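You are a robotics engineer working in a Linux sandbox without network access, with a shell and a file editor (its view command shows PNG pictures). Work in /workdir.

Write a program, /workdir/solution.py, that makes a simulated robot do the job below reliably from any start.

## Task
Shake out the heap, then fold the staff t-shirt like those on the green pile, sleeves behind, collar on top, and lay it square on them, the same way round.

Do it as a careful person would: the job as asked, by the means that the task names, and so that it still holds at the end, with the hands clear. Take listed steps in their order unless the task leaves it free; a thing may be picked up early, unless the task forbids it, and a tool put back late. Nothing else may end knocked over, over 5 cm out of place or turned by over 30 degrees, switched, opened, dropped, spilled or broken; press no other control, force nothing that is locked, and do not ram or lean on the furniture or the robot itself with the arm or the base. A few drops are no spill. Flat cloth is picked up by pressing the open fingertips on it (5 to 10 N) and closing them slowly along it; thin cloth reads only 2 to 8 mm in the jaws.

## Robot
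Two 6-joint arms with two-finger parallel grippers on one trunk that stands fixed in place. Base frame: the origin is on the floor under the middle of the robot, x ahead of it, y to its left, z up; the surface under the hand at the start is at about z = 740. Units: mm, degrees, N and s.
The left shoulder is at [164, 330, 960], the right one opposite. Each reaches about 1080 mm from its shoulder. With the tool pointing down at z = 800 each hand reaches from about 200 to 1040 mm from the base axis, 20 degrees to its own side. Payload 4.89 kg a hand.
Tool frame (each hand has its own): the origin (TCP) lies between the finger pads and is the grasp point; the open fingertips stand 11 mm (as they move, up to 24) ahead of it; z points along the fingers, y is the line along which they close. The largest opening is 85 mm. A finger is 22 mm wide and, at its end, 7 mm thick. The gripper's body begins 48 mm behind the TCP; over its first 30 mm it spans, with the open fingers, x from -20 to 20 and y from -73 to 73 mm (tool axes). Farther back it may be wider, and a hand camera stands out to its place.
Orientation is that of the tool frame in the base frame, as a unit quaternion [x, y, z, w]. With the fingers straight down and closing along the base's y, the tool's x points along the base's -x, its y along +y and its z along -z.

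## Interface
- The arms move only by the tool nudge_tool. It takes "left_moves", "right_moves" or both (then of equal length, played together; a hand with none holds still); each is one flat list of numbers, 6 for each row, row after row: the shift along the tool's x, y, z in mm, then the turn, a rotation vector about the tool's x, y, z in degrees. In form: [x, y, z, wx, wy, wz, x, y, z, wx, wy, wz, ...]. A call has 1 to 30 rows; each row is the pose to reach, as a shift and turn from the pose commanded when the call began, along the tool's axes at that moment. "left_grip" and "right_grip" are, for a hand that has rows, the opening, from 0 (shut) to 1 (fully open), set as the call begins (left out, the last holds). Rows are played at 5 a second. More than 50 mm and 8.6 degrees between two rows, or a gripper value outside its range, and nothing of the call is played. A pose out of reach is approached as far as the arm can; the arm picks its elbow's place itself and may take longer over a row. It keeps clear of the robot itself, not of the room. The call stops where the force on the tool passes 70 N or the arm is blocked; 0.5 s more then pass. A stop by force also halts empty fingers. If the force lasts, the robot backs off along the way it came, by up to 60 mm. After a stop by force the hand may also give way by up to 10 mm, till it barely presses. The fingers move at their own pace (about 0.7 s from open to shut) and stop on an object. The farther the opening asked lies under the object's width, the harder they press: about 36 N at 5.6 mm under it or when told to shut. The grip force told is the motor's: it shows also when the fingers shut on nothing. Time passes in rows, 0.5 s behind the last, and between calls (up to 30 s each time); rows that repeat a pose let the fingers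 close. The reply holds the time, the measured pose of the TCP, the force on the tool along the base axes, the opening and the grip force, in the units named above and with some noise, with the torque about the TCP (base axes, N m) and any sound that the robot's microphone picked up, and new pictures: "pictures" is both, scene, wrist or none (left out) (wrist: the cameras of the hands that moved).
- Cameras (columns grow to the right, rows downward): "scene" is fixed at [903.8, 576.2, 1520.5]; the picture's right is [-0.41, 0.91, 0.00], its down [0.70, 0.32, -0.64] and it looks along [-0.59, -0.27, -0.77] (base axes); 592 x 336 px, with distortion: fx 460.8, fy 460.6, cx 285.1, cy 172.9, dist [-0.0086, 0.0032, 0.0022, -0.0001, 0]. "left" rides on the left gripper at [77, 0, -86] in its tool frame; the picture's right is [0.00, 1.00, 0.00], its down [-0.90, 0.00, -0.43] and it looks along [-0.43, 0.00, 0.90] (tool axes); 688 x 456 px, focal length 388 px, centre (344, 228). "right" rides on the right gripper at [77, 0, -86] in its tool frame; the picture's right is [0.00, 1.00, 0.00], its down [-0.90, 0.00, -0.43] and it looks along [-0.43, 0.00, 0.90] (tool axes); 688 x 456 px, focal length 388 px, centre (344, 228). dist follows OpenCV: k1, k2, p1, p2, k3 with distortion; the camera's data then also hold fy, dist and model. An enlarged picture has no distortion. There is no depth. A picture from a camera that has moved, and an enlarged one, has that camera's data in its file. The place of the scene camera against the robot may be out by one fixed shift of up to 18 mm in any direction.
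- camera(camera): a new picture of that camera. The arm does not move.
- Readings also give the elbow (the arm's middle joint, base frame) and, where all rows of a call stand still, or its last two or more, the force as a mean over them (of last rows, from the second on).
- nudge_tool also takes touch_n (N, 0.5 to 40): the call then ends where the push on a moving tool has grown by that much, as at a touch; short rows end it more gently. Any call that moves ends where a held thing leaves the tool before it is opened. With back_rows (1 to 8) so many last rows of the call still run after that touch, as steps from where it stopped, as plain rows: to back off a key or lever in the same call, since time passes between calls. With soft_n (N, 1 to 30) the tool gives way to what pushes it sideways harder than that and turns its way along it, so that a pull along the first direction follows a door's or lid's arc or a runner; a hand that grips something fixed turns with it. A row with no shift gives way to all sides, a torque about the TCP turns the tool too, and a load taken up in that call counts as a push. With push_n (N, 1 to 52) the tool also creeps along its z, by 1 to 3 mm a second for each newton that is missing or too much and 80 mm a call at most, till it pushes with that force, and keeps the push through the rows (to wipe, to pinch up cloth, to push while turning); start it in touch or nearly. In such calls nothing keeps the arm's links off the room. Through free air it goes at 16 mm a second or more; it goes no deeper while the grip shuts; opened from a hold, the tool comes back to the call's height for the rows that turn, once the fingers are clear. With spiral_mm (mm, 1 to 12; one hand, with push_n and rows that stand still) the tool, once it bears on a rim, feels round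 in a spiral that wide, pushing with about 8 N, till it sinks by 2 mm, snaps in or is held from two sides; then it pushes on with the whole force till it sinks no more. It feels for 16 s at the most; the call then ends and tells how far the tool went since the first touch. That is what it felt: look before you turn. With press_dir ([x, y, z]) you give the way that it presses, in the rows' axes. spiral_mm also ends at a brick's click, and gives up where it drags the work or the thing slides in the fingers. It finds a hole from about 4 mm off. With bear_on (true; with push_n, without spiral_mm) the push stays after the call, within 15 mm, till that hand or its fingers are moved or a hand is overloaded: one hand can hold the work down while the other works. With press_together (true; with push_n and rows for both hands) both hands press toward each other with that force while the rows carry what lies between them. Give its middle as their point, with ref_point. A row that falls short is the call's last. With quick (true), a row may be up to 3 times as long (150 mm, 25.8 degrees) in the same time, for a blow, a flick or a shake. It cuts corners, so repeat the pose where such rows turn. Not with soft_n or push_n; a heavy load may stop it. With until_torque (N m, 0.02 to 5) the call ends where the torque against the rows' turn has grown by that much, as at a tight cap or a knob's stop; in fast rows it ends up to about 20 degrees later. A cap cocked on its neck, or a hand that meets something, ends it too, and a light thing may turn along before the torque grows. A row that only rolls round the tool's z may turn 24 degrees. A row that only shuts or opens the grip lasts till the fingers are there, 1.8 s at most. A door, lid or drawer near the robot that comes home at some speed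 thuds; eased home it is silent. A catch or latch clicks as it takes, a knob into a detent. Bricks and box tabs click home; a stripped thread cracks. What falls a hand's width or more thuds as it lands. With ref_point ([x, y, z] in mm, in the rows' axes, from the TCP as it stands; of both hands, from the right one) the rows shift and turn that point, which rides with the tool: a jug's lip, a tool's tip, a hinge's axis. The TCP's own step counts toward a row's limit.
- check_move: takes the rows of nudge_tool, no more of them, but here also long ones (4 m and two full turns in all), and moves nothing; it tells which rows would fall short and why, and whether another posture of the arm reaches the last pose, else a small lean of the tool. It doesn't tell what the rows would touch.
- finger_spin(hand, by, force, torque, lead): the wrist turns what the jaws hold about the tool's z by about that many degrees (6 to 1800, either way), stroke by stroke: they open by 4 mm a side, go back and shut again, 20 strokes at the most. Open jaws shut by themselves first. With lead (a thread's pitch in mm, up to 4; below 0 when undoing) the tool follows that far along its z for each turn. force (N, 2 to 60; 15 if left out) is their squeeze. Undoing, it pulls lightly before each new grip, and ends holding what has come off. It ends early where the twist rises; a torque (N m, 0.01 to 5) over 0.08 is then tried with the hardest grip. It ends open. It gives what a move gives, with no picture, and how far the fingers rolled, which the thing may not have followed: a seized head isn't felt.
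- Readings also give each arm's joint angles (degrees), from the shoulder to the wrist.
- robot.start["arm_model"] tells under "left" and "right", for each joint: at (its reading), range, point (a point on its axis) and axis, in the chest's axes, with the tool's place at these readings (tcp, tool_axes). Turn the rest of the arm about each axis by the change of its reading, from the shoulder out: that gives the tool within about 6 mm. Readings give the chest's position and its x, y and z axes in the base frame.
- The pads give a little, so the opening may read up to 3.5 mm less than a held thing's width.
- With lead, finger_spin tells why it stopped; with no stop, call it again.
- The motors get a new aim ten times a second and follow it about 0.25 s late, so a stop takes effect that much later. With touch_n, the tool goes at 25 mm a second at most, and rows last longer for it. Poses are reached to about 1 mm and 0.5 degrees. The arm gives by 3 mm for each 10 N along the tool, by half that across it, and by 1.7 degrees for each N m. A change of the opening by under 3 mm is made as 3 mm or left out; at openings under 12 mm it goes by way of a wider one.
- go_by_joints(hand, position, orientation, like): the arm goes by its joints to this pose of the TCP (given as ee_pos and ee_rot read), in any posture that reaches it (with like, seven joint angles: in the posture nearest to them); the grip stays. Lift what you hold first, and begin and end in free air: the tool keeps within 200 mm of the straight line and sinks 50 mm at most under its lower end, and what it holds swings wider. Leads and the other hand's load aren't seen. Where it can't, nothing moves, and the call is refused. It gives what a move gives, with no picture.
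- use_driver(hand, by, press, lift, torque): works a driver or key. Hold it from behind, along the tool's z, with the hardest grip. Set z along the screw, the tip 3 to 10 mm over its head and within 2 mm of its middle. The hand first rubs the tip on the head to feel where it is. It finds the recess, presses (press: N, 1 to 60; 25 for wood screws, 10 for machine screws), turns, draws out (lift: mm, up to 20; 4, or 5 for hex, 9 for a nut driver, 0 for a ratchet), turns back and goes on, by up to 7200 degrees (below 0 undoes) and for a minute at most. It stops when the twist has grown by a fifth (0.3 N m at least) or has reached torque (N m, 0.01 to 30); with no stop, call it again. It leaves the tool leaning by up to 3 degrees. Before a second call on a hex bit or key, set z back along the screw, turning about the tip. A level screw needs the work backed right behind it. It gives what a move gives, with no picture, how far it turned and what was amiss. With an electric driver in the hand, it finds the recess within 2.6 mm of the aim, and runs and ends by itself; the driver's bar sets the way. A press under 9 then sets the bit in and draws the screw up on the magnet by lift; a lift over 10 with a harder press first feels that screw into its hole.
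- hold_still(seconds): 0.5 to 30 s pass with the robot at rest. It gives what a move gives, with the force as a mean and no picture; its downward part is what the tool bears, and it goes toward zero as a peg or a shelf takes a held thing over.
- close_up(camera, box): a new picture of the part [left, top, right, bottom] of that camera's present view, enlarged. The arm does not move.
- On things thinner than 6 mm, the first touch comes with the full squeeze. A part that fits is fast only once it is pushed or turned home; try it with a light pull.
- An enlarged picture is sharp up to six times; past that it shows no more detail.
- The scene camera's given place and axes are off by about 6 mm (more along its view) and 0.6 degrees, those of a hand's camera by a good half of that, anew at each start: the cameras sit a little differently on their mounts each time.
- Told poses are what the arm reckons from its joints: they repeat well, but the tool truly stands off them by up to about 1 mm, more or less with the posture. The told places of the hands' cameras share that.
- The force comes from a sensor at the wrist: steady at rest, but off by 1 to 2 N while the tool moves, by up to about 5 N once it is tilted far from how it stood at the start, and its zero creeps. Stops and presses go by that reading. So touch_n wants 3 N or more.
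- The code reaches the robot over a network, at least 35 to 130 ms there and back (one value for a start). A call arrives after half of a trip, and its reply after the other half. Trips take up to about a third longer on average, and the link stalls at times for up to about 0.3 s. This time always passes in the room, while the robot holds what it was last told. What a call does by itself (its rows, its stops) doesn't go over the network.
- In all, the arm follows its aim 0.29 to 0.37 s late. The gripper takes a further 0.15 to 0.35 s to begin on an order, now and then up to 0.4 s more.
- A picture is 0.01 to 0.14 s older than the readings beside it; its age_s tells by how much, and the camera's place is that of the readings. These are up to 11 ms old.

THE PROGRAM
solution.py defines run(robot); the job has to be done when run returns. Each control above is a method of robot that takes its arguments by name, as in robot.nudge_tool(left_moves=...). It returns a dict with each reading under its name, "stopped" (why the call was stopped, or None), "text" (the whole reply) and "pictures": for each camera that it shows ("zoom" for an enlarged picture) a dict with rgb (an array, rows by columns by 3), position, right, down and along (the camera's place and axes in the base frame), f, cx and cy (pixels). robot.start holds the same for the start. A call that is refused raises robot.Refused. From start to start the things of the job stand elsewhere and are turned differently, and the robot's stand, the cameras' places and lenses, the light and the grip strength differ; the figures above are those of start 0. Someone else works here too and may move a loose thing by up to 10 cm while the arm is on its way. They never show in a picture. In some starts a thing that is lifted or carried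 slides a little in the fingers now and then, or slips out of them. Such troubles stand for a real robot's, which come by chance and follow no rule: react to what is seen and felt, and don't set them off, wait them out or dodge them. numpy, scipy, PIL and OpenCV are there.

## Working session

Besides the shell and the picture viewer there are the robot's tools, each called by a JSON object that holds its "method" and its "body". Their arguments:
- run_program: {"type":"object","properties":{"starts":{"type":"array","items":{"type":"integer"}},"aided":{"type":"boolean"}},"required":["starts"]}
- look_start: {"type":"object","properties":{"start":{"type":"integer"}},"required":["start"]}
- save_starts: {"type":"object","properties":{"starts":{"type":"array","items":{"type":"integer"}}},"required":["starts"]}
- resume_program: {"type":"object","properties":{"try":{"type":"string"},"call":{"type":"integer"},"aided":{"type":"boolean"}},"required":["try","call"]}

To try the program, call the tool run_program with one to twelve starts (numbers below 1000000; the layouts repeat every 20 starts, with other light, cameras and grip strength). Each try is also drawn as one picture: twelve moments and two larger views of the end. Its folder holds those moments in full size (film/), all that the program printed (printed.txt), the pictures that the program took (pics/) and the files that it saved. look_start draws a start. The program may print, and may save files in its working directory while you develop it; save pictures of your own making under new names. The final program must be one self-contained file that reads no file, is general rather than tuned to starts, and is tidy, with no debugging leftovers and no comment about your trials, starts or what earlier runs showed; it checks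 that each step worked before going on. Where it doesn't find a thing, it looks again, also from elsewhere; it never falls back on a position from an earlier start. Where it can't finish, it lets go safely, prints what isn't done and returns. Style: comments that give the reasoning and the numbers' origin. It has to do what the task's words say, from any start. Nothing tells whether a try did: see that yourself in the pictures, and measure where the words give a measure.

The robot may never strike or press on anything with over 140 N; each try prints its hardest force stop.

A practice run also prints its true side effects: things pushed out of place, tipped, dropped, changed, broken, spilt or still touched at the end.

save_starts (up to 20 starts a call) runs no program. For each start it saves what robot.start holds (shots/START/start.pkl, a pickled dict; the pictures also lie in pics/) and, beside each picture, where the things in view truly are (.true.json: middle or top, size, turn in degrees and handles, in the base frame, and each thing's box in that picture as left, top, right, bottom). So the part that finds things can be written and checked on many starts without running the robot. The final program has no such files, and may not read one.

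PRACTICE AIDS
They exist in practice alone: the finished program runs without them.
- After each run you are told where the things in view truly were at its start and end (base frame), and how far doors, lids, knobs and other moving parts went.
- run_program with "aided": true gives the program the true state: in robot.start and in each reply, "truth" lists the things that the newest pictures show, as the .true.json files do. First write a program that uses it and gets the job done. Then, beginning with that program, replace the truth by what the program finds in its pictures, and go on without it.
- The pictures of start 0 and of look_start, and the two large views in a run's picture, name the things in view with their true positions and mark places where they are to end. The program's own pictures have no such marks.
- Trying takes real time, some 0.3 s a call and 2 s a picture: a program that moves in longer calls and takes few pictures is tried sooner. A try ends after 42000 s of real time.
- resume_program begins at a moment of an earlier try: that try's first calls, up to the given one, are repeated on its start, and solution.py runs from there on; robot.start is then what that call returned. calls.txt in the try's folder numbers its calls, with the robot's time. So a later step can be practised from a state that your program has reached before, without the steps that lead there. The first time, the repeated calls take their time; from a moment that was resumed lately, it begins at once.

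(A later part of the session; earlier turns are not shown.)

```bash
cd /workdir && cat dev/p2_see.py
```

```text
# ------------------------------------------------------------------------------ seeing from above
CELL = 2.0
ORIGIN = np.array([100.0, -650.0])
GRID = (580, 1050)  # rows along x and columns along y: the table and the floor round it
# One open finger in a hand camera's picture, with a margin; the other is its mirror image.
FINGER = np.array([(168, 272), (220, 272), (228, 345), (185, 456), (0, 456), (0, 408), (50, 394), (95, 358), (135, 303)])


def to_mm(cells):
    return np.asarray(cells, float) * CELL + ORIGIN


def to_cell(xy):
    return (np.asarray(xy, float) - ORIGIN) / CELL


def points(mask):
    return to_mm(np.argwhere(mask))


def sample(grid, xy):
    return ndimage.map_coordinates(grid.astype(np.float32), np.atleast_2d(to_cell(xy)).T, order=1)


def disc(radius):
    return cv2.getStructuringElement(cv2.MORPH_ELLIPSE, (2 * int(radius / CELL) + 1,) * 2)


def blobs(mask, least):
    """The connected parts of a mask that have at least this area, largest first."""
    labels, _ = ndimage.label(mask)
    area = np.bincount(labels.ravel())[1:] * CELL ** 2
    return [labels == k + 1 for k in np.argsort(-area) if area[k] >= least]


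def greenness(rgb):
    """About 0.15 on the shirts and 0 on the table, in light or shade."""
    return (rgb[..., 1] - np.maximum(rgb[..., 0], rgb[..., 2])) / (rgb.sum(-1) + 0.06)


def is_cup(rgb):
    """The orange cup of the print: red far above blue, unlike the cream tub or the brown floor."""
    return (rgb[..., 0] - rgb[..., 2] > 0.2 * rgb.sum(-1)) & (rgb[..., 0] > 0.6)


class View:
    """A hand camera's picture, with its colours scaled so that the table is (1, 1, 1)."""

    def __init__(self, picture, turn=(0.0, 0.0, 0.0)):
        rgb = picture["rgb"].astype(np.float32)
        level = np.percentile(rgb, 75)
        self.dim = level < 45
        rgb = cv2.GaussianBlur(rgb, (0, 0), 2.0 if self.dim else 0.6) / max(level, 1.0)   # dim pictures are grainy
        self.clear = np.zeros(rgb.shape[:2], np.uint8)
        self.clear[3:-3, 3:-3] = 1
        cv2.fillPoly(self.clear, [FINGER, FINGER * [-1, 1] + [rgb.shape[1], 0]], 0)
        plain = rgb[(self.clear > 0) & (greenness(rgb) < 0.04)]
        light = plain.sum(1)
        table = light >= max(np.median(light), 0.6 * np.percentile(light, 92))     # the floor is far darker
        self.rgb = rgb / np.maximum(np.median(plain[table], axis=0), 0.02)
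        self.position = np.array(picture["position"], float)
        self.lens = np.array([[picture["f"], 0, picture["cx"]], [0, picture["f"], picture["cy"]], [0, 0, 1]])
        self.axes = Rot.from_rotvec(turn, degrees=True).as_matrix() @ [picture[k] for k in ("right", "down", "along")]

    def flatten(self, z):
        """The picture laid on the level z, and how steeply each cell is seen (0 where it is not)."""
        cells = np.column_stack([[0, CELL, 0], [CELL, 0, 0], at(ORIGIN, z) - self.position])
        rgb, seen = (cv2.warpPerspective(image, self.lens @ self.axes @ cells, GRID[::-1],
                                         flags=cv2.WARP_INVERSE_MAP | cv2.INTER_LINEAR) for image in (self.rgb, self.clear))
        x, y = (ORIGIN[k] + CELL * np.arange(GRID[k]) - self.position[k] for k in (0, 1))
        steep = 1 / (1 + (x[:, None] ** 2 + y[None] ** 2) / (self.position[2] - z) ** 2)
        return rgb, seen * steep * (0.3 if self.dim else 1.0)

    def shade(self, corners, z):
        """The cells of the level z that lie behind a solid with these corners."""
        rays = corners - self.position
        ends = self.position[:2] + rays[:, :2] * (z - self.position[2]) / rays[:, 2:]
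        hidden = np.zeros(GRID, np.uint8)
        cv2.fillConvexPoly(hidden, cv2.convexHull(np.round(to_cell(ends)[:, ::-1]).astype(np.int32)), 1)
        return hidden > 0


class Map:
    """Several views on one level, each cell from the steepest. hidden: corners of a solid to leave out."""

    def __init__(self, views, z, hidden=None):
        self.rgb, best = np.zeros(GRID + (3,), np.float32), np.zeros(GRID)
        for view in views:
            rgb, steep = view.flatten(z)
            if hidden is not None:
                steep[view.shade(hidden, z)] = 0
            self.rgb[steep > best] = rgb[steep > best]
            best = np.maximum(best, steep)
        self.seen = best > 0
        self.green = ndimage.binary_opening(greenness(self.rgb) > 0.06, iterations=2)
        self.orange = is_cup(self.rgb) & (cv2.dilate(self.green.astype(np.uint8), disc(30)) > 0)
        # Closing by 10 mm takes in the print's letters where a fold runs through them.
        closed = cv2.morphologyEx((self.green | self.orange).astype(np.uint8), cv2.MORPH_CLOSE, disc(10))
        self.cloth = ndimage.binary_fill_holes(closed)

    def prints(self, within=True):
        """For each whole print that shows: the middle of its cup, and the bearing from there to the word."""
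        found, white = [], points(self.cloth & ~self.orange & (greenness(self.rgb) < 0.06))
        for blob in blobs(self.orange & within, 350):    # the orange has about 900 square mm
            cup = points(blob).mean(0)
            near = white[distances(white, cup) < 110] - cup
            down = unit(near.sum(0))
            for _ in range(3):
                word = near[near @ down > 28]
                if len(word) < 150:
                    break
                down = np.linalg.eigh(np.cov(word.T))[1][:, 0]
                down *= np.sign(word.mean(0) @ down)
            else:   # the word is 140 mm long and 48 mm under the cup; its letters skew the fit by 0.8 degrees
                across, under = word @ [down[1], -down[0]], word.mean(0) @ down - 48
                if 115 < np.ptp(across) < 170 and abs(across.mean()) < 15 and abs(under) < 14:
                    found.append((cup + under * down, bearing(down) - 0.8))
        return found

    def rim(self, mask, near_edge=0.0):
        """Points every 8 mm along the true outline of a mask, and their outward normals."""
        lines = cv2.findContours(mask.astype(np.uint8), cv2.RETR_EXTERNAL, cv2.CHAIN_APPROX_NONE)[0]
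        line = np.vstack([ndimage.gaussian_filter1d(to_mm(part[:, 0, ::-1]), 1.5, axis=0, mode="wrap")[::4] for part in lines])
        soft = cv2.GaussianBlur(mask.astype(np.float32), (0, 0), 3.5)
        normals = -np.column_stack([sample(slope, line) for slope in np.gradient(soft)])
        normals /= np.linalg.norm(normals, axis=1, keepdims=True) + 1e-9
        true = (sample(self.seen, line + 8 * normals) > 0.9) & (line[:, 0] > near_edge + 4)
        return (line + CELL / 2 * normals)[true], normals[true]


def near_edge(views):
    """x of the table's near edge: the commonest step from the dark floor to the light top."""
    found = []
    for view in views:
        rgb, steep = view.flatten(TABLE)
        light = np.log(cv2.blur(rgb.sum(2), (9, 1)) + 0.06)
        step = (light[4:] - light[:-4]) * (steep[4:] > 0) * (steep[:-4] > 0) * (greenness(rgb)[:-4] < 0.04)
        step = ndimage.uniform_filter1d(step[:275, ::5], 3, axis=0)    # as far as x = 650
        found += list(ORIGIN[0] + CELL * (step.argmax(0)[step.max(0) > 0.25] + 2))
    found = np.array(found)
    if len(found) < 20:
        return None
    commonest = found[np.argmax((np.abs(found[:, None] - found) < 8).sum(1))]
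    return float(found[np.abs(found - commonest) < 12].mean())


# ------------------------------------------------------------------------------ patterns
class Pose:
    """Where a pattern lies: u runs across it and v from the neck to the hem, along the bearing."""

    def __init__(self, neck, way):
        self.neck, self.way = np.array(neck, float), float(way)
        self.axes = np.array([along(way - 90), along(way)])

    def world(self, uv):
        return self.neck + np.asarray(uv, float) @ self.axes

    def own(self, xy):
        return (np.asarray(xy, float) - self.neck) @ self.axes.T


class Pattern:
    """A symmetric outline with the print's cup on its middle line, to be fitted to a partly hidden rim."""

    def __init__(self, half, cup):
        half = np.array(half, float)
        self.corners = np.vstack([half, half[-2:0:-1] * [-1, 1]])
        self.cup = np.array([0.0, cup])
        line, normals = [], []
        for a, b in zip(self.corners, np.roll(self.corners, -1, axis=0)):
            count = max(round(norm(b - a) / 4), 1)
            line += [a + (b - a) * (k + 0.5) / count for k in range(count)]
            normals += [unit(b - a)[::-1] * [1, -1]] * count
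        self.line, self.normals = np.array(line), np.array(normals)
        self.tree = spatial.cKDTree(self.line)

    def compare(self, pose, rim, normals, spread):
        """For each rim point: how far it lies outside, how well it matches (0 to 1), the nearest normal."""
        own = pose.own(rim)
        distance, k = self.tree.query(own)
        outside = ((own - self.line[k]) * self.normals[k]).sum(1)
        normal = self.normals[k] @ pose.axes
        match = np.exp(-0.5 * (distance / spread) ** 2) * ((normal * normals).sum(1) > 0.85)
        return np.where(distance > 6, np.sign(outside) * distance, outside), match, normal

    def from_print(self, cup, way):
        return Pose(cup - self.cup[1] * along(way), way)

    def refine(self, pose, rim, normals, cup=None):
        """Draws the outline onto the rim in ever narrower steps; the cup counts as 160 mm of rim each way."""
        for spread in (26, 20, 16, 13, 10, 10):
            outside, weight, normal = self.compare(pose, rim, normals, spread)
            places, pivot = rim, pose.world(self.cup)
            if cup is not None:
                places, normal = np.vstack([rim, cup, cup]), np.vstack([normal, np.eye(2)])
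                outside, weight = np.append(outside, cup - pivot), np.append(weight, [20, 20])
            arm = (places - pivot) / 300
            rows = np.column_stack([normal, arm[:, 0] * normal[:, 1] - arm[:, 1] * normal[:, 0]])
            step = np.linalg.solve(rows.T @ (rows * weight[:, None]) + 0.3 * np.eye(3), rows.T @ (weight * outside))
            pose = self.from_print(pivot + step[:2], pose.way + np.degrees(step[2] / 300))
        return pose

    def search(self, rim, normals):
        """The pose that matches the longest stretch of rim and leaves the least of it outside."""
        guesses = []
        for way in range(0, 360, 4):    # each pair of points with like normals votes for a place of the neck
            axes = Pose((0, 0), way).axes
            i, j = np.nonzero(normals @ (self.normals[::2] @ axes).T > 0.975)
            cells = np.round((rim[i] - self.line[::2][j] @ axes + 1500) / 14).astype(int).clip(0, 255)
            votes = np.bincount(cells[:, 0] * 256 + cells[:, 1], minlength=256 * 256).reshape(256, 256)
            votes = cv2.blur(votes.astype(np.float32), (2, 2))
            for _ in range(4):
                i, j = np.unravel_index(votes.argmax(), votes.shape)
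                guesses.append(Pose((np.array([i, j]) - 0.5) * 14 - 1500, way))
                votes[max(i - 4, 0):i + 5, max(j - 4, 0):j + 5] = 0

        def worth(pose, spread):
            outside, match, _ = self.compare(pose, rim, normals, spread)
            return match.sum() - np.clip((outside - 15) / 30, 0, 1).sum()

        guesses.sort(key=lambda pose: -worth(pose, 18))
        return max((self.refine(guess, rim, normals) for guess in guesses[:30]), key=lambda pose: worth(pose, 11))

    def matched(self, pose, rim, normals):
        """The rim points that lie on the outline, as (u, v)."""
        return pose.own(rim[self.compare(pose, rim, normals, 12)[1] > 0.4])


# Half outlines in mm, from the middle of the collar round to the middle of the far end, and the v
# of the cup; measured in top views of the spread shirt and of the pile.
SHOULDER, CUFF, HEM = np.array([208.0, 58.0]), np.array([368.0, 162.0]), np.array([243.0, 665.0])
SHIRT = Pattern([(0, 20), (45, 16), (78, 0), SHOULDER, CUFF, (298, 286), (246, 272), HEM, (0, HEM[1])], 228)
PILE = Pattern([(0, 17), (45, 13), (73, 0), (87, 17), (138, 32), (134, 346), (0, 351)], 228)


class Shirt:
    """What a map shows of the shirt on the table."""

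    def __init__(self, chart, mask, edge):
        self.chart, self.mask, self.edge = chart, mask, edge
        self.cloth = points(mask)
        self.rim, self.normals = chart.rim(mask, edge)
        prints = chart.prints(mask)
        self.face_up = bool(prints)
        if prints:
            self.printed = SHIRT.from_print(*prints[0])
            chest = self.printed.own(self.rim)[:, 1] < 500      # the cloth shears, so far parts mislead
            self.pose = SHIRT.refine(self.printed, self.rim[chest], self.normals[chest], prints[0][0])
        else:
            self.pose = SHIRT.search(self.rim, self.normals)
        self.matched = SHIRT.matched(self.pose, self.rim, self.normals)
        self.spill = float((SHIRT.compare(self.pose, self.rim, self.normals, 12)[0] > 30).sum() * 8)
        self.spread = self.covers(230, 70, 630)
        # Heaps and bunches match up to 570 mm by chance, a half-open shirt 900 mm.
        self.known = self.spread > 0.42 and 8 * len(self.matched) - self.spill > (500 if prints else 620)
        # Only a shirt that lies open has no fold to hide its print in.
        self.face_down = self.known and self.spread > 0.85 and not (chart.orange & mask).sum() > 25

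    def covers(self, half, first, last, pose=None):
        """The share of a strip of the pattern, as far as it is on the table, that has cloth."""
        places = (pose or self.pose).world([(u, v) for u in np.linspace(-half, half, 31) for v in np.arange(first, last + 1, 10)])
        places = places[(places[:, 0] > self.edge + 6) & (sample(self.chart.seen, places) > 0.9)]
        return float(sample(self.mask, places).mean()) if len(places) > 30 else 0.0

    def width(self, side, v):
        """How far the cloth reaches from the print's middle line along the row v."""
        steps = np.arange(0, 340, 2.0)
        rows = [sample(self.mask, self.printed.world([(side * u, v + off) for u in steps])) for off in (-20, 0, 20)]
        return min(steps[np.argmax(np.append(row[:-1] < 0.5, True))] for row in rows)

    def found(self, low, high):
        """The length of rim that matches the pattern within a box of (u, v)."""
        low, high = np.minimum(low, high), np.maximum(low, high)
        return 8 * int(np.all((self.matched >= low) & (self.matched <= high), axis=1).sum())

    def corner(self, uv, outward, radius):
        """The grip for the outermost tip of cloth near a place of the pattern, or None."""
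        near = self.cloth[distances(self.cloth, self.pose.world(uv)) < radius]
        if len(near) == 0:
            return None
        tip = near[np.argmax(near @ (np.array(outward) @ self.pose.axes))]
        return grip_at(self.cloth, tip) if distances(self.rim, tip).min() < 14 else None

    def hem_grips(self, side, onward):
        """Grips at a corner of the hem and, in case that is out of reach, farther on along an edge."""
        grip = self.corner(HEM * [side, 1], (side, 1), 130)
        if not grip:
            return []
        onward = np.array(onward) @ self.pose.axes
        edge = self.rim[np.abs(self.normals @ onward) < 0.7]
        tips = [edge[np.argmin(distances(edge, grip[0] + step * onward))] for step in (30, 60, 90)]
        return [grip] + [grip_at(self.cloth, tip) for tip in tips if norm(tip - grip[0]) < 130]

    def sleeve_grips(self, side):
        """Grips on the sleeve's top edge where that lies free, from the cuff to the shoulder."""
        grips = []
        for share, outward, radius in [(1, (1, -0.2), 60)] + [(share, (0.55, -0.84), 30) for share in (0.7, 0.4, 0.1)]:
            uv = (SHOULDER + share * (CUFF - SHOULDER)) * [side, 1]
            grip = self.corner(uv, np.array(outward) * [side, 1], radius)
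            if grip and grip[0][0] > self.edge + 15 and (share == 1 or self.found(uv - 70, uv + 70) >= 72):
                grips.append(grip)
        return grips

    def edge_line(self, direction, within):
        """The straight line through the rim that faces a direction of (u, v), inside a box of (u, v):
        its distance along that direction, its skew in degrees, and its waviness in mm; or None."""
        direction = np.array(direction, float)
        own = self.pose.own(self.rim)
        own = own[np.all((own >= np.min(within, 0)) & (own <= np.max(within, 0)), axis=1)
                  & (self.normals @ (direction @ self.pose.axes) > 0.8)]
        if len(own) < 8:
            return None
        across = own @ [direction[1], -direction[0]]
        slope, offset = np.polyfit(across, own @ direction, 1)
        return offset + slope * across.mean(), np.degrees(np.arctan(slope)), np.std(own @ direction - slope * across)

    def tips(self):
        """Grips for the sharp places of the rim, sharpest first; a lone corner is thinner than a fold."""
        kernel = disc(45).astype(np.float32)
        share = sample(cv2.filter2D(self.mask.astype(np.float32), -1, kernel / kernel.sum()), self.rim)
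        tips = []
        for tip in self.rim[np.argsort(share)]:
            if tip[0] > self.edge + 15 and all(norm(tip - other) > 60 for other in tips):
                tips.append(tip)
        return [grip_at(self.cloth, tip) for tip in tips[:8]]


def grip_at(cloth, tip):
    """A place 22 mm inside a tip of cloth, and the bearing across the tip for the fingers to close along."""
    inward = unit(cloth[distances(cloth, tip) < 45].mean(0) - tip)
    return tip + 22 * inward, bearing(inward) + 90
```

```bash
cd /workdir && sed -n 1,290p dev/p3_job.py
```

```text
# ------------------------------------------------------------------------------ the job
# The folded size lies between the pile's outline (275 by 348 mm) and its bulk (286 by 372 mm).
FOLDED_LENGTH, FOLDED_HALF = 360.0, 140.0
MIDDLE = 171.0          # v of the middle of the pile's bulk
PINCH_REACH = 985.0     # from the base axis, with the tool pitched by 30 degrees
LAY_REACH = 1050.0      # the same where the tool may lean freely
LAST_STEP = 620.0       # s; no step is begun later than this
TUNE = dict(touch=45.0, top=477.0, dip=(322.0, 279.0), via=(215.0, 207.0), end=31.0, low=15.0, taut2=3.0, lean=56.0, rows=(92.0, 25.0), free=20, side=0.0, waist=46.0)


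class Job:
    def __init__(self, robot):
        self.arms = Arms(robot)
        self.turns = {hand: np.zeros(3) for hand in HANDS}  # how each hand camera sits askew, degrees
        self.edge = None            # x of the table's near edge
        self.pile = None            # pose of the pile's top shirt
        self.top = TABLE + 38       # its height; a first guess of two shirts, felt in survey
        self.tub = None             # the near left corner of the tub's rim
        self.margin = 0.0           # further room round pile and tub, once a move has met something
        self.grasp = None           # (bearing from the right hand to the left, their yaws) at the last pinch
        self.left_off = None        # where the left hand last let go of a shaken shirt
        self.steps = []             # the names of the steps done so far

    # -------------------------------------------------------------------------- looking
    def view(self, hand):
        return View(self.arms.picture(hand), self.turns[hand])

    def look_from(self, yaws=(0, 0), **places):
        """Opens the hands, takes them to these places with the cameras almost upright, and views."""
        way = {hand: (place, yaw, -8 * along(yaw)) for hand, yaw in zip(HANDS, yaws) if (place := places.get(hand)) is not None}
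        self.arms.move(way, dict(way, rows=1), grip={hand: 85 for hand in way})
        self.arms.take_readings(way)
        return [self.view(hand) for hand in way]

    @property
    def side(self):
        """y of the pile's left edge; the free table begins there."""
        return self.pile.world([(u, v) for u in (-143, 143) for v in (30, 350)])[:, 1].max()

    def pile_corners(self, margin):
        return np.array([at(self.pile.world((u, v)), z) for u in (-140 - margin, 140 + margin)
                         for v in (-margin, 354 + margin) for z in (TABLE, self.top)])

    def find_pile(self, views):
        """The pile is the print with a folded shirt's outline round it. Keeps the last pose if hidden."""
        chart, best = Map(views, self.top - 3), 650     # mm of its 1200 mm outline that must match
        chart.cloth[:int(to_cell((self.edge, 0))[0]) - 10] = False
        for cup, way in chart.prints():
            rim, normals = chart.rim(chart.cloth)
            pose = PILE.refine(PILE.from_print(cup, way), rim, normals, cup)
            if 8 * len(PILE.matched(pose, rim, normals)) > best:
                self.pile, best = pose, 8 * len(PILE.matched(pose, rim, normals))
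        return best > 650

    def find_tub(self, views):
        """The tub behind the pile is 100 mm high and 310 wide, and its rim much lighter than the table."""
        red = cv2.GaussianBlur(Map(views, TABLE + 100).rgb[..., 0], (0, 0), 1)
        places = to_mm(np.moveaxis(np.indices(GRID), 0, -1)) - (self.edge, self.side)
        rim = blobs((red > 1.17) & (red - cv2.blur(red, (41, 41)) > 0.08) & (np.abs(places[..., 0] - 480) < 100)
                    & (np.abs(places[..., 1] + 130) < 330), 1500)
        if rim:     # a shadow may hide the rim's left end
            rim = points(rim[0])
            self.tub = np.array([rim[:, 0].min(), max(rim[:, 1].max(), min(rim[:, 1].min() + 310, self.side + 90))])
        elif self.tub is None:      # unseen: give it ample room
            self.tub = np.array([self.edge + 400, self.side + 90])
        self.set_solids()

    def set_solids(self):
        far, pile, room = 3000.0, self.pile_corners(self.margin), self.margin + 8
        self.arms.solids = [(np.array(low), np.array(high)) for low, high in (
            ((self.edge, -far, 0), (far, far, TABLE)),
            (pile.min(0), pile.max(0)),
            ((self.tub[0] - room, -far, 0), (far, self.tub[1] + room, TABLE + 100)),
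            ((self.edge + 700, -far, 0), (far, far, far)),      # the wall behind the table
            ((self.edge - 100, -far, 0), (far, self.side - 580, far)))]    # the wall at its right end

    def survey(self):
        """Finds the table's edge, the pile and the tub, if need be from several places."""
        for dx, dy in ((0, 0), (-60, -130), (70, 110), (0, -220)):
            views = self.look_from(left=(470 + dx, 480 + dy, 1320), right=(480 + dx, -100 + dy, 1290))
            self.edge = near_edge(views) or self.edge
            if self.edge and self.find_pile(views):
                self.find_tub(views)
                if self.calibrate():
                    break
        if self.pile is None:
            raise Setback("the green pile was not found")
        self.feel_pile()

    def calibrate(self):
        """Both cameras view the pile's cup, then again turned about: what is askew in a camera turns
        with it, so the sightings give that and, to about 10 mm, the pile's height."""
        cup, sightings = self.pile.world(PILE.cup), []
        for yaws in ((0, 0), (-160, 150)):
            places = {hand: at(cup + 15 * along(yaw) + (0, y), 1225) for hand, yaw, y in zip(HANDS, yaws, (250, -150))}
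            for hand, view in zip(HANDS, self.look_from(yaws, **places)):
                seen = [place for place, _ in Map([view], self.top).prints() if norm(place - cup) < 25]
                if seen:
                    sightings.append((HANDS.index(hand), view, unit(view.axes @ (at(seen[0], self.top) - view.position))))

        def misses(x):      # in tenths of a degree; a camera is seldom askew by over 0.4 degrees
            out = [x[3:] / 0.4]
            for k, view, ray in sightings:
                turned = Rot.from_rotvec(x[3 + 3 * k:6 + 3 * k], degrees=True).apply(view.axes @ (x[:3] - view.position))
                out.append(np.degrees(unit(turned) - ray) * 10)
            return np.concatenate(out)

        if len(sightings) < 3:
            return False
        result = optimize.least_squares(misses, np.append(at(cup, self.top), np.zeros(6)))
        if result.cost > 15:
            return False
        self.top = result.x[2]
        for k, hand in enumerate(HANDS):
            self.turns[hand] = self.turns[hand] + result.x[3 + 3 * k:6 + 3 * k]
        return True

    def feel_pile(self):
        """A light touch gives the pile's height to a millimetre, which the last lay needs."""
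        def over(height, **pace):
            return dict(right=(at(self.pile.world((0, MIDDLE)), self.top + height), 0, (0, 0)), **pace)

        self.arms.move(over(150, left=self.parked("left")), over(30, speed=150), grip={"right": 0})
        self.arms.move(over(-15, speed=25), touch_n=3)
        if self.arms.last["stopped"]:
            self.top = self.arms.tip("right")[2]
        self.arms.move(over(80, speed=300))

    def look(self):
        """The shirt on the free table or None, and whether the pile's print shows. The fingers hide
        the far corners of each picture, so three overlap."""
        x, z = self.edge + 110, 1240
        views = self.look_from(left=(x, self.side + 700, z), right=(x, self.side - 150, z))
        bare = self.find_pile(views[1:])
        self.find_tub(views[1:])
        for places in ((370, 90), (850, 530, 230)):
            for y in places:
                views += self.look_from(left=(x, self.side + y, z))
            if shirt := self.shirt_in(views):
                break
        return shirt, bare

    def shirt_in(self, views):
        chart = Map(views, TABLE + 5, self.pile_corners(12))
        on_table = chart.cloth.copy()
        on_table[:int(to_cell((self.edge, 0))[0])] = False
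        found = blobs(on_table, 12000)      # a third of the heap
        return Shirt(chart, found[0], self.edge) if found else None

    # -------------------------------------------------------------------------- pinching and carrying
    def parked(self, hand):
        return at((self.edge + 90, self.side + (750 if hand == "left" else -260)), 1220), 0.0

    def pinch_poses(self, grips, slack=75, turn=0.0, stops=None, level=TABLE):
        """Poses for grips {hand: [(place, bearing to close along), ...]}, the first of each list by
        choice, or None. The closing may be off by slack degrees. Only a pitch along the fingers' width
        lets both tips touch. Turned on by turn degrees, the wrists must suit their later stops too."""
        arms, options, pitches = self.arms, {}, np.arange(-44, 45, 4)
        for hand in HANDS:
            if hand not in grips:
                tip, yaw = arms.now[hand][:2] if hand in arms.holding() else self.parked(hand)
                options[hand] = arms.free_options(hand, tip, yaw, arms.now[hand][2])
                continue
            options[hand] = []
            headings = heading(hand, stops[hand]) if stops else None
            for (rank, (place, closing)), off, half in itertools.product(
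                    enumerate(grips[hand]), range(-slack, slack + 1, 15), (-180, 0, 180)):
                yaw = wrap(closing - 90 + off, 180) + half
                # Both fingertips (7 by 22 mm, 42 apart) have to land on the table.
                shift = max(self.edge + np.abs(along(yaw)) @ (11, 28) + 3 - place[0], 0)
                later = np.abs(yaw + turn - headings).max() if stops else 0
                cost = (45 * rank + 30 / max(slack, 1) * abs(off) + max(abs(off) - 45, 0) + 2 * shift
                        + 0.04 * abs(yaw - arms.now[hand][1]) + 4 * max(later - 150, 0))
                if later < 166:
                    options[hand] += arms.options(hand, at(place + (shift, 0), level + 8), yaw, pitches[:, None] * along(yaw),
                                                  cost + np.abs(pitches) + 3 * np.maximum(np.abs(pitches) - 32, 0))
        if not all(options.values()):
            return None
        poses, fault = best_pair(options)
        return poses if fault < 4 else None

    def pair_poses(self, left, right, slack=75):
        """Poses for two lists of grips whose line is then turned parallel to the table's edge."""
        if not (left and right):
            return None
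        turn, span = wrap(90 - bearing(left[0][0] - right[0][0])), norm(left[0][0] - right[0][0])
        stops = np.array([(-45, 120), (450, 120)]) + (self.edge, self.side)
        return abs(turn) < 130 and self.pinch_poses({"left": left, "right": right}, slack, turn,
                                                    {"left": stops + (0, span), "right": stops})

    def pinch(self, poses, hands, opening=42.0, level=TABLE):
        """Presses the open fingertips on the cloth, closes them along it, and lifts a little."""
        arms = self.arms
        short = 57 - np.sqrt(57 ** 2 - (opening / 2 - 6.2) ** 2)    # the fingers swing on 57 mm links

        def above(height, upright=False, **pace):
            way = {}
            for hand in hands:
                tip, yaw, lean = poses[hand]
                # A pitched finger meets the cloth with its corner, 11 mm from its middle.
                tip = at(tip, level + height + 11 * np.sin(np.radians(norm(lean)))) + short * attitude(yaw, lean).apply(UP)
                way[hand] = (tip, yaw) if upright else (tip, yaw, lean)
            return dict(way, **pace)

        # At 150 mm/s even a blind knock stays near 100 N.
        arms.move(dict(poses, **above(130, upright=True)), above(70, speed=150), above(8, speed=120),
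                  grip={hand: opening for hand in hands})
        arms.press_shut(hands)
        arms.move(dict({hand: (arms.tip(hand) + 30 * UP, *arms.now[hand][1:]) for hand in hands}, speed=150),
                  grip={hand: 0 for hand in hands})
        arms.take_readings(hands)
        if not set(hands) <= set(arms.holding()):
            raise Setback("a pinch came up empty")
        self.grasp = (bearing(arms.tip("left") - arms.tip("right")), {hand: arms.now[hand][1] for hand in HANDS})

    def release(self, opening=36, sweep=(0.0, 0.0)):
        """Opens the hands and takes them up, after a level sweep if one is given."""
        hands = self.arms.holding()
        now, first = dict(self.arms.now), at(sweep, 0) if norm(sweep) else 20 * UP
        ways = [{hand: (now[hand][0] + shift, *now[hand][1:n]) for hand in hands}
                for shift, n in ((3 * unit(first), 3), (first, 3), (first + 80 * UP, 2))]
        self.arms.move(dict(ways[0], rows=2), dict(ways[1], speed=55), dict(ways[2], speed=250),
                       grip={hand: opening for hand in hands})

    def line(self, middle, way, span, z, grasp=None, **pace):
        """A way point for both hands, span apart along a bearing; the tools turn with that line."""
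        first, yaws = grasp or self.grasp
        return dict({hand: (at(middle + sign * span / 2 * along(way), z), yaws[hand] + way - first)
                     for hand, sign in zip(HANDS, (1, -1))}, **dict({"speed": 450}, **pace))

    def held_line(self):
        left, right = (self.arms.tip(hand)[:2] for hand in HANDS)
        return (left + right) / 2, norm(left - right)

    def hang(self, right_y, height, stretch=0.0, slack=0.0):
        """Lifts what both hands hold and hangs it in front of the table's edge. The span grows by
        stretch and then, by slack at the most, till the cloth pulls."""
        start, span = self.held_line()
        first = 90 + wrap(self.grasp[0] - 90)
        self.grasp = (first, self.grasp[1])
        span += stretch
        middle = np.array([self.edge - 45, right_y + span / 2 + slack / 4])
        ways = [self.line(start + share * (middle - start), first + turned * (90 - first), span, TABLE + z)
                for share, turned, z in ((0.15, 0.1, 0.55 * height), (0.6, 0.75, height + 20), (1, 1, height))]
        self.arms.move(*ways)
        if slack > 5:
            self.arms.move(self.line(middle, 90, span + slack, TABLE + height, speed=22), touch_n=3)
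        self.note("hang")

    def drag(self, right_end, way, low):
        """Draws the hanging cloth over the table's edge, which smooths it, and lets go."""
        start, span = self.held_line()
        end = right_end + span / 2 * along(way)
        start = np.array([start[0], end[1]])
        near = start + 105 / (end[0] - start[0]) * (end - start)
        self.arms.move(self.line(start, 90, span, TABLE + min(200, 0.35 * (end[0] - start[0]))),
                       self.line(near, 90 + 0.2 * (way - 90), span, TABLE + low + 50, speed=300),
                       self.line(end - (20, 0), way, span, TABLE + low + 25, speed=300),
                       self.line(end, way, span, TABLE + low, speed=100))
        self.note("laid")
        self.release(30 if low < 12 else 40)

    def right_end(self, x, y, reach):
        """The right hand's goal: this far from the edge and from the pile, or as near to that as its
        reach and the tub allow. Leaning away, the gripper needs 55 mm before the tub or 120 beside it."""
        shifts = np.array(list(itertools.product(range(0, -300, -5), range(0, 250, 5))))
        places = shifts + (self.edge + x, self.side + y)
        room = np.maximum((places - self.tub) * (-1, 1) - self.margin, 0) / (55, 120)
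        fit = (distances(places, BASE["right"][:2]) <= reach) & (distances(room, 0) >= 1)
        return places[np.argmin(shifts @ (-1, 0.3) + 1000 * ~fit)]

    # -------------------------------------------------------------------------- opening the shirt
    def draw_out(self, shake):
        """Hangs the shirt from the left hand and draws it out along the table. Its lowest corner
        trails last; returns the grip for that, and its distance from the hand."""
        arms, yaw = self.arms, self.arms.now["left"][1]
        # The shirt's diagonal is 790 mm. It is shaken over the free table, where a slip does no harm.
        top, start = (at((self.edge + x, self.side + y), TABLE + 830) for x, y in ((230, 270), (150, 110)))
        end = at((self.edge + 430, min(self.side + 900, 1030)), TABLE + 60)
        ways = [dict(left=(at(0.7 * arms.tip("left") + 0.3 * top, TABLE + 480), yaw), right=self.parked("right"), speed=450),
                dict(left=(top, 0), speed=450)]
        if shake:
            ways += [dict(left=(top - drop * UP, 0), speed=700) for drop in (110, 110, 0, 0) * 2]
        arms.move(*ways, dict(left=(start, 0), speed=400))
        eye = at((self.edge + 130, self.side + 110), 1180)
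        arms.move(dict(left=((start + end) / 2, 0), speed=480), dict(left=(end, 0), right=(eye, 65), speed=480))
        chart = Map([self.view("right")], TABLE + 5, self.pile_corners(12))
        chart.cloth[:int(to_cell((self.edge, 0))[0])] = False
```

```bash
cd /workdir && sed -n 290,560p dev/p3_job.py
```

```text
        chart.cloth[:int(to_cell((self.edge, 0))[0])] = False
        found = blobs(chart.cloth, 4000)
        if not found:
            raise Setback("the shirt's tail was not seen")
        cloth = points(found[0])
        tail = grip_at(cloth, cloth[np.argmax(distances(cloth, end[:2]))])
        self.note("tail", chart, tail[0])
        return tail, norm(at(tail[0], TABLE) - end)

    def first_grips(self, shirt):
        """Where to take a shirt that is to be shaken out. From a cuff the lowest corner is the hem's
        opposite one. The tip that was held last would only give the same again."""
        sleeves = [grip for side in (1, -1) for grip in shirt.sleeve_grips(side)[:1]] if shirt.known else []
        grips = sleeves + shirt.tips()
        if self.steps[-1:] == ["shake_out"]:
            grips = [grip for grip in grips if norm(grip[0] - self.left_off) > 130]
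        return grips

    def shake_out(self, grips, level=TABLE):
        """Works from any grip to two opposite corners, and lays the shirt folded along that diagonal."""
        arms, recent = self.arms, self.steps[-4:]
        skip = recent.count("setback") + max(recent.count("shake_out") - 2, 0)  # what failed is not tried again
        for needed in (650, 600, 560, 0):           # mm; the diagonal less two insets and some slack
            choices = (self.pinch_poses({"left": [grip]}, level=level) for grip in grips[skip:] + grips)
            if not (poses := next(filter(None, choices), None)):
                raise Setback("no tip of the shirt is in reach")
            self.pinch(poses, ["left"], level=level)
            tail, length = self.draw_out(shake=needed == 650)
            stops = np.array([(-45, 90), (450, 90)]) + (self.edge, self.side)
            turn = 90 - bearing(arms.tip("left")[:2] - tail[0])
            if poses := length > needed and self.pinch_poses({"right": [tail]}, turn=turn, stops={"right": stops}):
                break
            self.release()
            grips, skip, level = [tail], 0, TABLE
        else:
            raise Setback("the shirt's tail is out of the right hand's reach")
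        self.pinch(poses, ["right"])
        end = self.right_end(460, 65, PINCH_REACH - 20)
        self.hang(end[1], 500, stretch=20, slack=130)   # the larger half is 460 mm deep
        # The line is slanted so that the free sleeve, under its middle, comes onto the table.
        self.drag(end, 90 - np.degrees((min(self.edge + 540, 980) - end[0]) / 750), 30)
        self.left_off = arms.tip("left")[:2]

    def side_poses(self, shirt):
        """Poses for a sleeve in the left hand and the hem corner under it in the right."""
        for side in sorted((1, -1), key=lambda side: -shirt.found((side * 200, 0), (side * 400, 700))):
            if shirt.found((side * 200, 280), (side * 290, 660)) >= 120:
                if poses := self.pair_poses(shirt.sleeve_grips(side), shirt.hem_grips(side, (0, -1))):
                    return poses
        return None

    def lay_by_side(self, shirt, poses):
        """Hung by one side the shirt falls open; it is laid along the table, hem to the right."""
        across, down = np.abs(shirt.pose.own(poses["left"][0][:2])) - np.abs(shirt.pose.own(poses["right"][0][:2]))
        self.pinch(poses, HANDS)
        end = self.right_end(470, 65, PINCH_REACH)
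        self.hang(end[1], 680, stretch=TUNE["side"])    # it is 730 mm from cuff to cuff; a pull would pleat it at the armpit
        self.drag(end, 90 - np.clip(np.degrees(np.arctan2(across, -down)), -5, 16), 25)

    def hem_poses(self, shirt):
        """Poses for the hem's corners, in the hands that bring the print to face the robot."""
        if not (shirt.face_down or shirt.face_up and shirt.spread > 0.75):
            return None
        sides = (-1, 1) if shirt.face_up else (1, -1)
        poses = self.pair_poses(*(shirt.hem_grips(side, (-side, 0)) for side in sides))
        return poses if poses and norm(poses["left"][0] - poses["right"][0]) > 280 else None

    def lay_by_hem(self, poses):
        """Lays the shirt print up with its hem far; the collar may hang over the table's edge."""
        self.pinch(poses, HANDS)
        end = self.right_end(560, 150, LAY_REACH)       # 150: the sleeve passes the pile
        self.hang(end[1], 640, slack=min(450 - self.held_line()[1], 60))
        # At full stretch the wrist lies low and has to pass over the pile.
        self.drag(end, 90, 25 if norm(end - BASE["right"][:2]) < PINCH_REACH else 65)

    # -------------------------------------------------------------------------- folding it
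    def waist_poses(self, shirt):
        """Poses for the two ends of the row where the shirt is to be folded across, if it lies fit for
        that. The word runs along the knit, so it tells that row even where the cloth lies sheared."""
        if not shirt.face_up or shirt.covers(130, 200, 570, shirt.printed) < 0.98:
            return None
        v = FOLDED_LENGTH - 8       # the collar's points and the fold's bend add that much
        widths = [shirt.width(side, v) for side in (-1, 1)]
        self.say("waist: widths %s" % widths)
        # A side that is tucked in by under 48 mm ends up behind the side fold.
        if min(widths) < HEM[0] - 48 or sum(widths) > 2 * HEM[0] + 40:
            return None
        grips = [[(shirt.printed.world((side * (width - 17), v)), shirt.printed.way)] for side, width in zip((-1, 1), widths)]
        return self.pair_poses(*grips, slack=0)

    def fold_hem_under(self, poses):
        """Hung by the waist and drawn over the edge, the shirt lands on its own lower half."""
        self.pinch(poses, HANDS, TUNE["waist"])
        end = self.right_end(375, 130, PINCH_REACH + 15)
        self.hang(end[1], 380, stretch=5, slack=2 * (HEM[0] - 17) - self.held_line()[1])
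        self.drag(end, 90, 10)

    def packet(self, shirt):
        """The pose of a shirt with its hem folded under and the v of that fold, if the fold is good."""
        fold = shirt.face_up and shirt.edge_line((0, 1), [(-200, 300), (200, 420)])
        if not fold:
            return None
        pose = SHIRT.from_print(shirt.pose.world(SHIRT.cup), shirt.pose.way + fold[1] / 2)
        self.say("packet: fold %.0f, skew %.1f, waviness %.1f, covers %.2f, collar %d" % (*fold, shirt.covers(FOLDED_HALF + 50, 80, 320), shirt.found((-200, -20), (200, 70))))
        if abs(fold[0] + 5 - FOLDED_LENGTH) > 17 or abs(fold[1]) > 5 or shirt.covers(FOLDED_HALF + 50, 80, 320) < 0.98:
            return None
        return pose, fold[0]

    def lay_on_pile(self, pose, fold):
        """Lifts the packet by the line of one side fold, so that this sleeve hangs behind. The other
        sleeve is set down first, and the body is laid back over it: that makes the second side fold."""
        arms, plans = self.arms, []
        side = 1 if pose.axes[0][1] < 0 else -1     # the side that both arms reach
        rows = np.array([TUNE["rows"][0], fold - TUNE["rows"][1]])  # well inside the hem, which lies at v = 40
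        places = pose.world([(side * (FOLDED_HALF + 5), v) for v in rows])  # 5: half of the fold's bend
        span = rows[1] - rows[0] + TUNE["taut2"]
        centre = self.pile.world((side * FOLDED_HALF, MIDDLE + rows.mean() - (fold - 5) / 2))
        inward = -side * self.pile.axes[0]
        for order in (1, -1):                       # either hand may take the collar's end
            left, right = places[::order]
            first = 90 + wrap(bearing(left - right) - 90)
            last = 90 + wrap(self.pile.way + 90 + 90 * order - 90)
            poses = self.pinch_poses({"left": [(left, first + 90)], "right": [(right, first + 90)]}, 15,
                                     last - first, {hand: centre + np.outer((0, 300), inward) for hand in HANDS})
            if not poses:
                continue
            grasp, start = (first, {hand: poses[hand][1] for hand in HANDS}), places.mean(0)

            def over(inset, height, **pace):
                return self.line(centre + inset * inward, last, span, self.top + height, grasp, lean=TUNE["lean"] * inward, **pace)

            hang = centre + TUNE["touch"] * inward
            carry = [self.line(start + share * (hang - start), first + turned * (last - first), span, self.top + z, grasp)
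                     for share, turned, z in ((0.1, 0.06, 260), (0.35, 0.2, 520), (0.6, 0.5, 520), (1, 0.83, 510))]
            carry += [over(TUNE["touch"], TUNE["top"] + 22), over(TUNE["touch"], TUNE["top"] + 22, rows=4)]
            dip = [over(TUNE["touch"], TUNE["top"], speed=200), over(*TUNE["dip"], speed=250)]
            lay = [over(*TUNE["via"], speed=250), over(TUNE["end"], TUNE["low"] + 30, speed=200), over(TUNE["end"], TUNE["low"], speed=100)]
            planned, fault = arms.plan(carry + dip + lay, poses)
            leaning = np.mean([norm(row[hand][2] - TUNE["lean"] * inward) for row in planned[-15:] for hand in HANDS])
            plans.append((3 * fault + leaning + sum(norm(poses[hand][2]) for hand in HANDS) / 4, order, poses, carry, dip, lay))
            self.say("order %d fault %.0f leaning %.0f end %s off %s" % (order, fault, leaning, [planned[-1][h][2].round() for h in HANDS], [round(wrap(poses[h][1] - first, 180)) for h in HANDS]))
        if not plans:
            raise Setback("the packet is out of reach")
        _, _, poses, carry, dip, lay = min(plans)
        self.pinch(poses, HANDS, opening=85)    # a narrower pinch leaves the lower layer lying
        arms.move(*carry)
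        self.note("hang")
        arms.move(*dip)
        self.note("dip")
        arms.move(*lay)
        self.note("laid")
        self.release(TUNE["free"], sweep=-50 * inward)  # the upper fingers stroke the pinched ridge flat

    def flaws(self):
        """What is wrong with the shirt on the pile, as seen from above and from the left."""
        centre = self.pile.world((0, MIDDLE))
        views = self.look_from(left=at(centre + (-50, 400), 1230), right=at(centre + (-50, 0), 1230))
        chart = Map(views[1:], self.top + 20)
        self.note("final", chart)
        masks = [mask for mask in blobs(chart.cloth, 20000) if sample(mask, centre)[0] > 0.5]
        prints = chart.prints(masks[0]) if masks else []
        if not prints:
            return ["its print does not show on the pile"]
        rim, normals = chart.rim(masks[0])
        own = self.pile.own(rim) - (0, MIDDLE)
        beyond = (np.abs(own) - (FOLDED_HALF, FOLDED_LENGTH / 2)).max()
        shift, turn = self.pile.own(prints[0][0]) - (0, MIDDLE - FOLDED_LENGTH / 2 + 5 + SHIRT.cup[1]), wrap(prints[0][1] - self.pile.way)
        self.say("final: u %.0f..%.0f v %.0f..%.0f beyond %.0f shift %s turn %.1f" % (own[:, 0].min(), own[:, 0].max(), own[:, 1].min(), own[:, 1].max(), beyond, shift.round(), turn))
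        checks = {"it overhangs the pile by %.0f mm" % beyond: beyond > 23,
                  "it lies %.0f mm off the pile's middle" % norm(shift): norm(shift) > 22,
                  "it lies %.0f degrees askew" % turn: abs(turn) > 6}
        return [text for text, wrong in checks.items() if wrong]

    # -------------------------------------------------------------------------- the whole
    def recover(self):
        """Puts down what is still held, on the free part of the table, and takes the hands up."""
        arms = self.arms
        if "force" in (arms.last["stopped"] or "") or "blocked" in (arms.last["stopped"] or ""):
            self.margin = min(self.margin + 15, 45)
            self.set_solids()
        held = arms.holding()
        if held and all(arms.tip(hand)[2] < TABLE + 60 and arms.tip(hand)[0] > self.edge for hand in held):
            self.release()      # hardly lifted: the shirt lies as it did
        elif len(held) == 2:
            arms.move(dict(right=(arms.tip("right") + 3 * UP, arms.now["right"][1]), rows=3), grip={"right": 40})
        hand = next(iter(arms.holding()), None)
        arms.move(dict({h: (at(arms.tip(h), max(arms.tip(h)[2], TABLE + (600 if h == hand else 300))), arms.now[h][1])
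                        for h in HANDS}, speed=350))
        if hand:
            y = self.side + (400 if hand == "left" else 210)
            idle = {h: self.parked(h) for h in HANDS if h != hand}
            arms.move(dict(idle, **{hand: (at((self.edge + 220, y), TABLE + 800), 0)}),
                      {hand: (at((self.edge + 300, y + (300 if hand == "left" else 0)), TABLE + 80), 0), "speed": 400})
            self.release()

    def take_off_pile(self):
        places = [(u, v) for u in (-90, 0, 90) for v in (300, 170, 70)]
        self.shake_out([(place, self.pile.way) for place in sorted(self.pile.world(places), key=lambda place: -place[1])], self.top + 15)

    def step(self):
        """Looks, and does the latest step that the shirt lies fit for. Returns that step's name."""
        recent = self.steps[-3:]
        if recent[-1:] == ["lay_on_pile"]:
            self.take_off_pile()
            return "shake_out"
        shirt, bare = self.look()
        if shirt is None:
            if bare and "lay_on_pile" not in recent:
                raise Setback("the shirt is not to be seen")
            self.take_off_pile()
            return "shake_out"
        self.note("look", shirt.chart, shirt=shirt)
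        if recent != ["setback"] * 3:       # after three misses running, any change is better
            if "fold_hem_under" in recent and (packet := self.packet(shirt)):
                self.lay_on_pile(*packet)
                return "lay_on_pile"
            if poses := self.waist_poses(shirt):
                self.fold_hem_under(poses)
                return "fold_hem_under"
            if recent.count("lay_by_hem") < 2 and (poses := self.hem_poses(shirt)):
                self.lay_by_hem(poses)
                return "lay_by_hem"
            if shirt.known and recent.count("lay_by_side") < 2 and (poses := self.side_poses(shirt)):
                self.lay_by_side(shirt, poses)
                return "lay_by_side"
        self.shake_out(self.first_grips(shirt))
        return "shake_out"

    def work(self):
        """Returns what is left undone."""
        self.survey()
        undone = []
        while self.arms.last["t"] < LAST_STEP and self.steps[-7:] != ["setback"] * 7:
            undone = ["the shirt is not folded and not on the pile"]
            try:
                self.steps.append(self.step())
                self.say("done: " + self.steps[-1])
                if self.steps[-1] == "lay_on_pile":
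                    undone = self.flaws()
                    self.say("flaws: %s" % undone)
                    if not undone or self.arms.last["t"] > LAST_STEP - 200:     # no time for another fold
                        break
            except Setback as setback:
                self.say("Setback: %s" % setback)
                self.steps.append("setback")
                try:
                    self.recover()
                except Setback as another:
                    self.say("Setback: %s" % another)
        return undone

    def say(self, text):
        print(text)

    def note(self, *what, **more):
        pass


def run(robot):
    Job(robot).work()
```

```bash
cd /workdir && cat dev/build.sh dev/xbuild.sh dev/tail.py dev/variants.py dev/draw.py dev/x.py dev/xhead.py dev/xcheck.py; cat dev/queue.txt
```

```text
cd /workdir
(cat dev/p1_arms.py dev/p2_see.py dev/p3_job.py dev/tail.py; grep -v '^import' dev/draw.py; cat dev/variants.py) | sed 's/sys.modules.get(__name__) or NS/NS/' > solution.py
cat dev/p1_arms.py dev/p2_see.py dev/p3_job.py > /tmp/S.py
cd /workdir; sh dev/build.sh; cat dev/xhead.py >> solution.py


# ================================================================ development only
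import os, sys, time, pickle, traceback
class TimeUp(Exception): pass
class Spy:
    def __init__(s,robot):
        s.r=robot; s.start=robot.start; s.Refused=robot.Refused; s.out=open('log.txt','w'); s.t0=time.time(); s.n=0; s.log=[]; s.t=0; s.truth=None; s.limit=1e9
    def nudge_tool(s,**k):
        if s.t>s.limit: raise TimeUp()
        l=s.r.nudge_tool(**k); s.n+=1; s.t=l['t']
        names=[f.name for f in traceback.extract_stack()[-4:-2]]
        n=len(k.get('left_moves',k.get('right_moves')))//6
        def lean(h): return round(np.degrees(np.arccos(np.clip(-Rot.from_quat(l[h+'_ee_rot']).apply(UP)[2],-1,1))))
        print(f"[{s.n} {names[-1]} {n}] t={l['t']:.1f} real={time.time()-s.t0:.0f}",*[f"{h[0]}:{np.round(l[h+'_ee_pos']).astype(int).tolist()} L{lean(h)} F{l[h+'_force']} w{l[h+'_grip_width']}" for h in HANDS],file=s.out,flush=True)
        ex=[x for x in l['text'].split('\n') if x and not x.startswith(('left_','right_','chest','t:','stops so')) and 'joints allow' not in x]
        if ex or l['stopped']: print('    ',l['stopped'],ex,file=s.out,flush=True)
        return l
    def camera(s,camera,tag=''):
        r=s.r.camera(camera=camera); s.n+=1
        for t in r.get('truth') or []:
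            if 'staff' in t['name']: s.truth=t
        p=dict(r['pictures'][camera]); s.log.append((tag,camera,s.n,{k:v for k,v in p.items() if k!='rgb'},cv2.imencode('.png',p['rgb'])[1],r.get('truth'))); return r
class DevJob(Job):
    def __init__(s,spy):
        super().__init__(spy); s.spy=spy; s.k=0; s.states=[]
    def say(s,text): print(text); print('  '+text,file=s.spy.out,flush=True)
    def save(s): pickle.dump((s.spy.log,s.states),open('log.pkl','wb'))
    def note(s,tag,chart=None,mark=None,shirt=None):
        spy=s.spy
        s.states.append(dict(tag=tag,n=spy.n,edge=s.edge,top=s.top,pile=(s.pile.neck,s.pile.way),turns=dict(s.turns),tub=s.tub,steps=list(s.steps),now=dict(s.arms.now),tune=dict(TUNE)))
        if chart is None:
            for c in (('scene',) if tag!='laid' else ())+tuple(HANDS if len(s.steps) and s.steps[-1] in('lay_by_hem','fold_hem_under') else ()): spy.camera(c,tag)
            return
        marks=[]; lines=[(s.pile.world(PILE.corners),(255,128,0))]; dots=[]
        if tag=='final': spy.camera('scene',tag)
        t=spy.truth
        if t:
            print('   truth',{k:t[k] for k in t if k not in('name','box')},file=spy.out,flush=True)
            marks+=[(q,'HHSSN'[k]+str(k)) for k,q in enumerate(t['own_corners']+[t['neck']])]
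        if mark is not None: marks.append((mark,'tail'))
        if shirt is not None:
            ps=shirt.pose; lines.append((ps.world(SHIRT.corners),(0,0,255))); dots=ps.world(shirt.matched)
            s.say(f"look: edge {s.edge:.0f} pile {s.pile.world((0,170)).round()} {s.pile.way:.1f} top {s.top:.0f} tub {(s.tub-(s.edge,s.side)).round()}; shirt {ps.neck.round()} way {ps.way:.1f} matched {8*len(shirt.matched)} spill {shirt.spill:.0f} spread {shirt.spread:.2f} up {shirt.face_up} down {shirt.face_down} known {shirt.known}")
        s.k+=1; cv2.imwrite(f'v{s.k:02d}_{tag}.png',show(sys.modules.get(__name__) or NS,chart,marks,lines,dots,box=(s.edge-60,s.edge+720,s.side-340,s.side+1000))); s.save()
class NS:
    to_cell=staticmethod(to_cell)
def run(robot):
    spy=Spy(robot); spy.limit=LIMIT; job=DevJob(spy)
    try: seed=int(os.getcwd().split('start')[-1])
    except ValueError: seed=0
    TUNE.update(VARIANTS[seed%len(VARIANTS)]); job.say(str(TUNE))
    try: job.work()
    except TimeUp: job.say('time up')
    except Exception: job.say(traceback.format_exc())
    finally: job.say(f'turns {job.turns}'); job.save()
LIMIT=235
VARIANTS=[dict(),dict(shake=True),dict(dip=(335.,300.),touch=55.)]
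import numpy as np, cv2
def show(S,m,marks=(),lines=(),dots=(),box=(200,1200,-450,1150),zoom=1):
    im=np.clip(m.rgb*165*m.seen[...,None],0,255).astype(np.uint8)[:,:,::-1].copy()
    a=S.to_cell([box[0],box[2]]).astype(int); b=S.to_cell([box[1],box[3]]).astype(int)
    im=im[max(a[0],0):b[0],max(a[1],0):b[1]][::-1,::-1].copy()
    im=cv2.resize(im,None,fx=zoom,fy=zoom,interpolation=cv2.INTER_LINEAR)
    def pf(p):
        c=S.to_cell(np.asarray(p,float)[...,:2]); return np.stack([(b[1]-1-c[...,1]+.5)*zoom-.5,(b[0]-1-c[...,0]+.5)*zoom-.5],-1)
    px=lambda p:tuple(int(round(v)) for v in pf(p))
    for l,col in lines: cv2.polylines(im,[np.round(pf(l)*8).astype(np.int32)],True,col,1,cv2.LINE_AA,3)
    for x in range(-(-int(box[0])//100)*100,int(box[1]),100): cv2.putText(im,str(x),(2,px((x,0))[1]+4),0,.3,(0,255,255))
    for y in range(-(-int(box[2])//100)*100,int(box[3]),100): cv2.putText(im,str(y),(px((0,y))[0]-10,im.shape[0]-3),0,.3,(0,255,255))
    for p in dots: cv2.circle(im,px(p),1,(0,255,255),-1)
    for p,t in marks: cv2.circle(im,px(p),2,(255,0,255),-1); cv2.putText(im,str(t),(px(p)[0]+4,px(p)[1]-2),0,.4,(255,0,255))
    return im
def lay(name='st119',**tune):
    TUNE.update(tune); job=restore(robot,name); job.steps=['fold_hem_under']; neck,way,collar,fold=job.st['packet']
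    try: job.lay_on_pile(Pose(neck,way),collar,fold); job.inspect()
    finally: job.save()

# ================================================================ experiments from a resumed moment
def restore(robot,name):
    spy=Spy(robot); job=DevJob(spy); st=pickle.load(open(f'/workdir/dev/{name}.pkl','rb'))
    job.edge,job.top,job.pile,job.turns,job.tub=st['edge'],st['top'],Pose(*st['pile']),st['turns'],(np.array(st['tub']) if np.ndim(st['tub']) else np.array([st['edge']+452,st['tub']])); job.set_solids(); job.st=st
    return job
def run(robot):
    lines=open('/workdir/dev/queue.txt').read().strip().split('\n')
    if not lines[0]: print('queue empty'); return
    open('/workdir/dev/queue.txt','w').write('\n'.join(lines[1:])); print(lines[0])
    scope=dict(globals(),robot=robot); exec(open('/workdir/dev/x.py').read(),scope)
    try: exec(lines[0],scope)
    except Exception: print(traceback.format_exc())
import sys,os,importlib.util,shutil
sys.path[:0]=['/workdir/dev','/tmp']
from fake import Fake
os.makedirs('/tmp/xc',exist_ok=True); os.chdir('/tmp/xc')
q=open('/workdir/dev/queue.txt').read()
for line in q.strip().split('\n'):
    spec=importlib.util.spec_from_file_location('solution','/workdir/solution.py'); m=importlib.util.module_from_spec(spec); spec.loader.exec_module(m)
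    m.run(Fake(19)); print(open('log.txt').read())
open('/workdir/dev/queue.txt','w').write(q)
```

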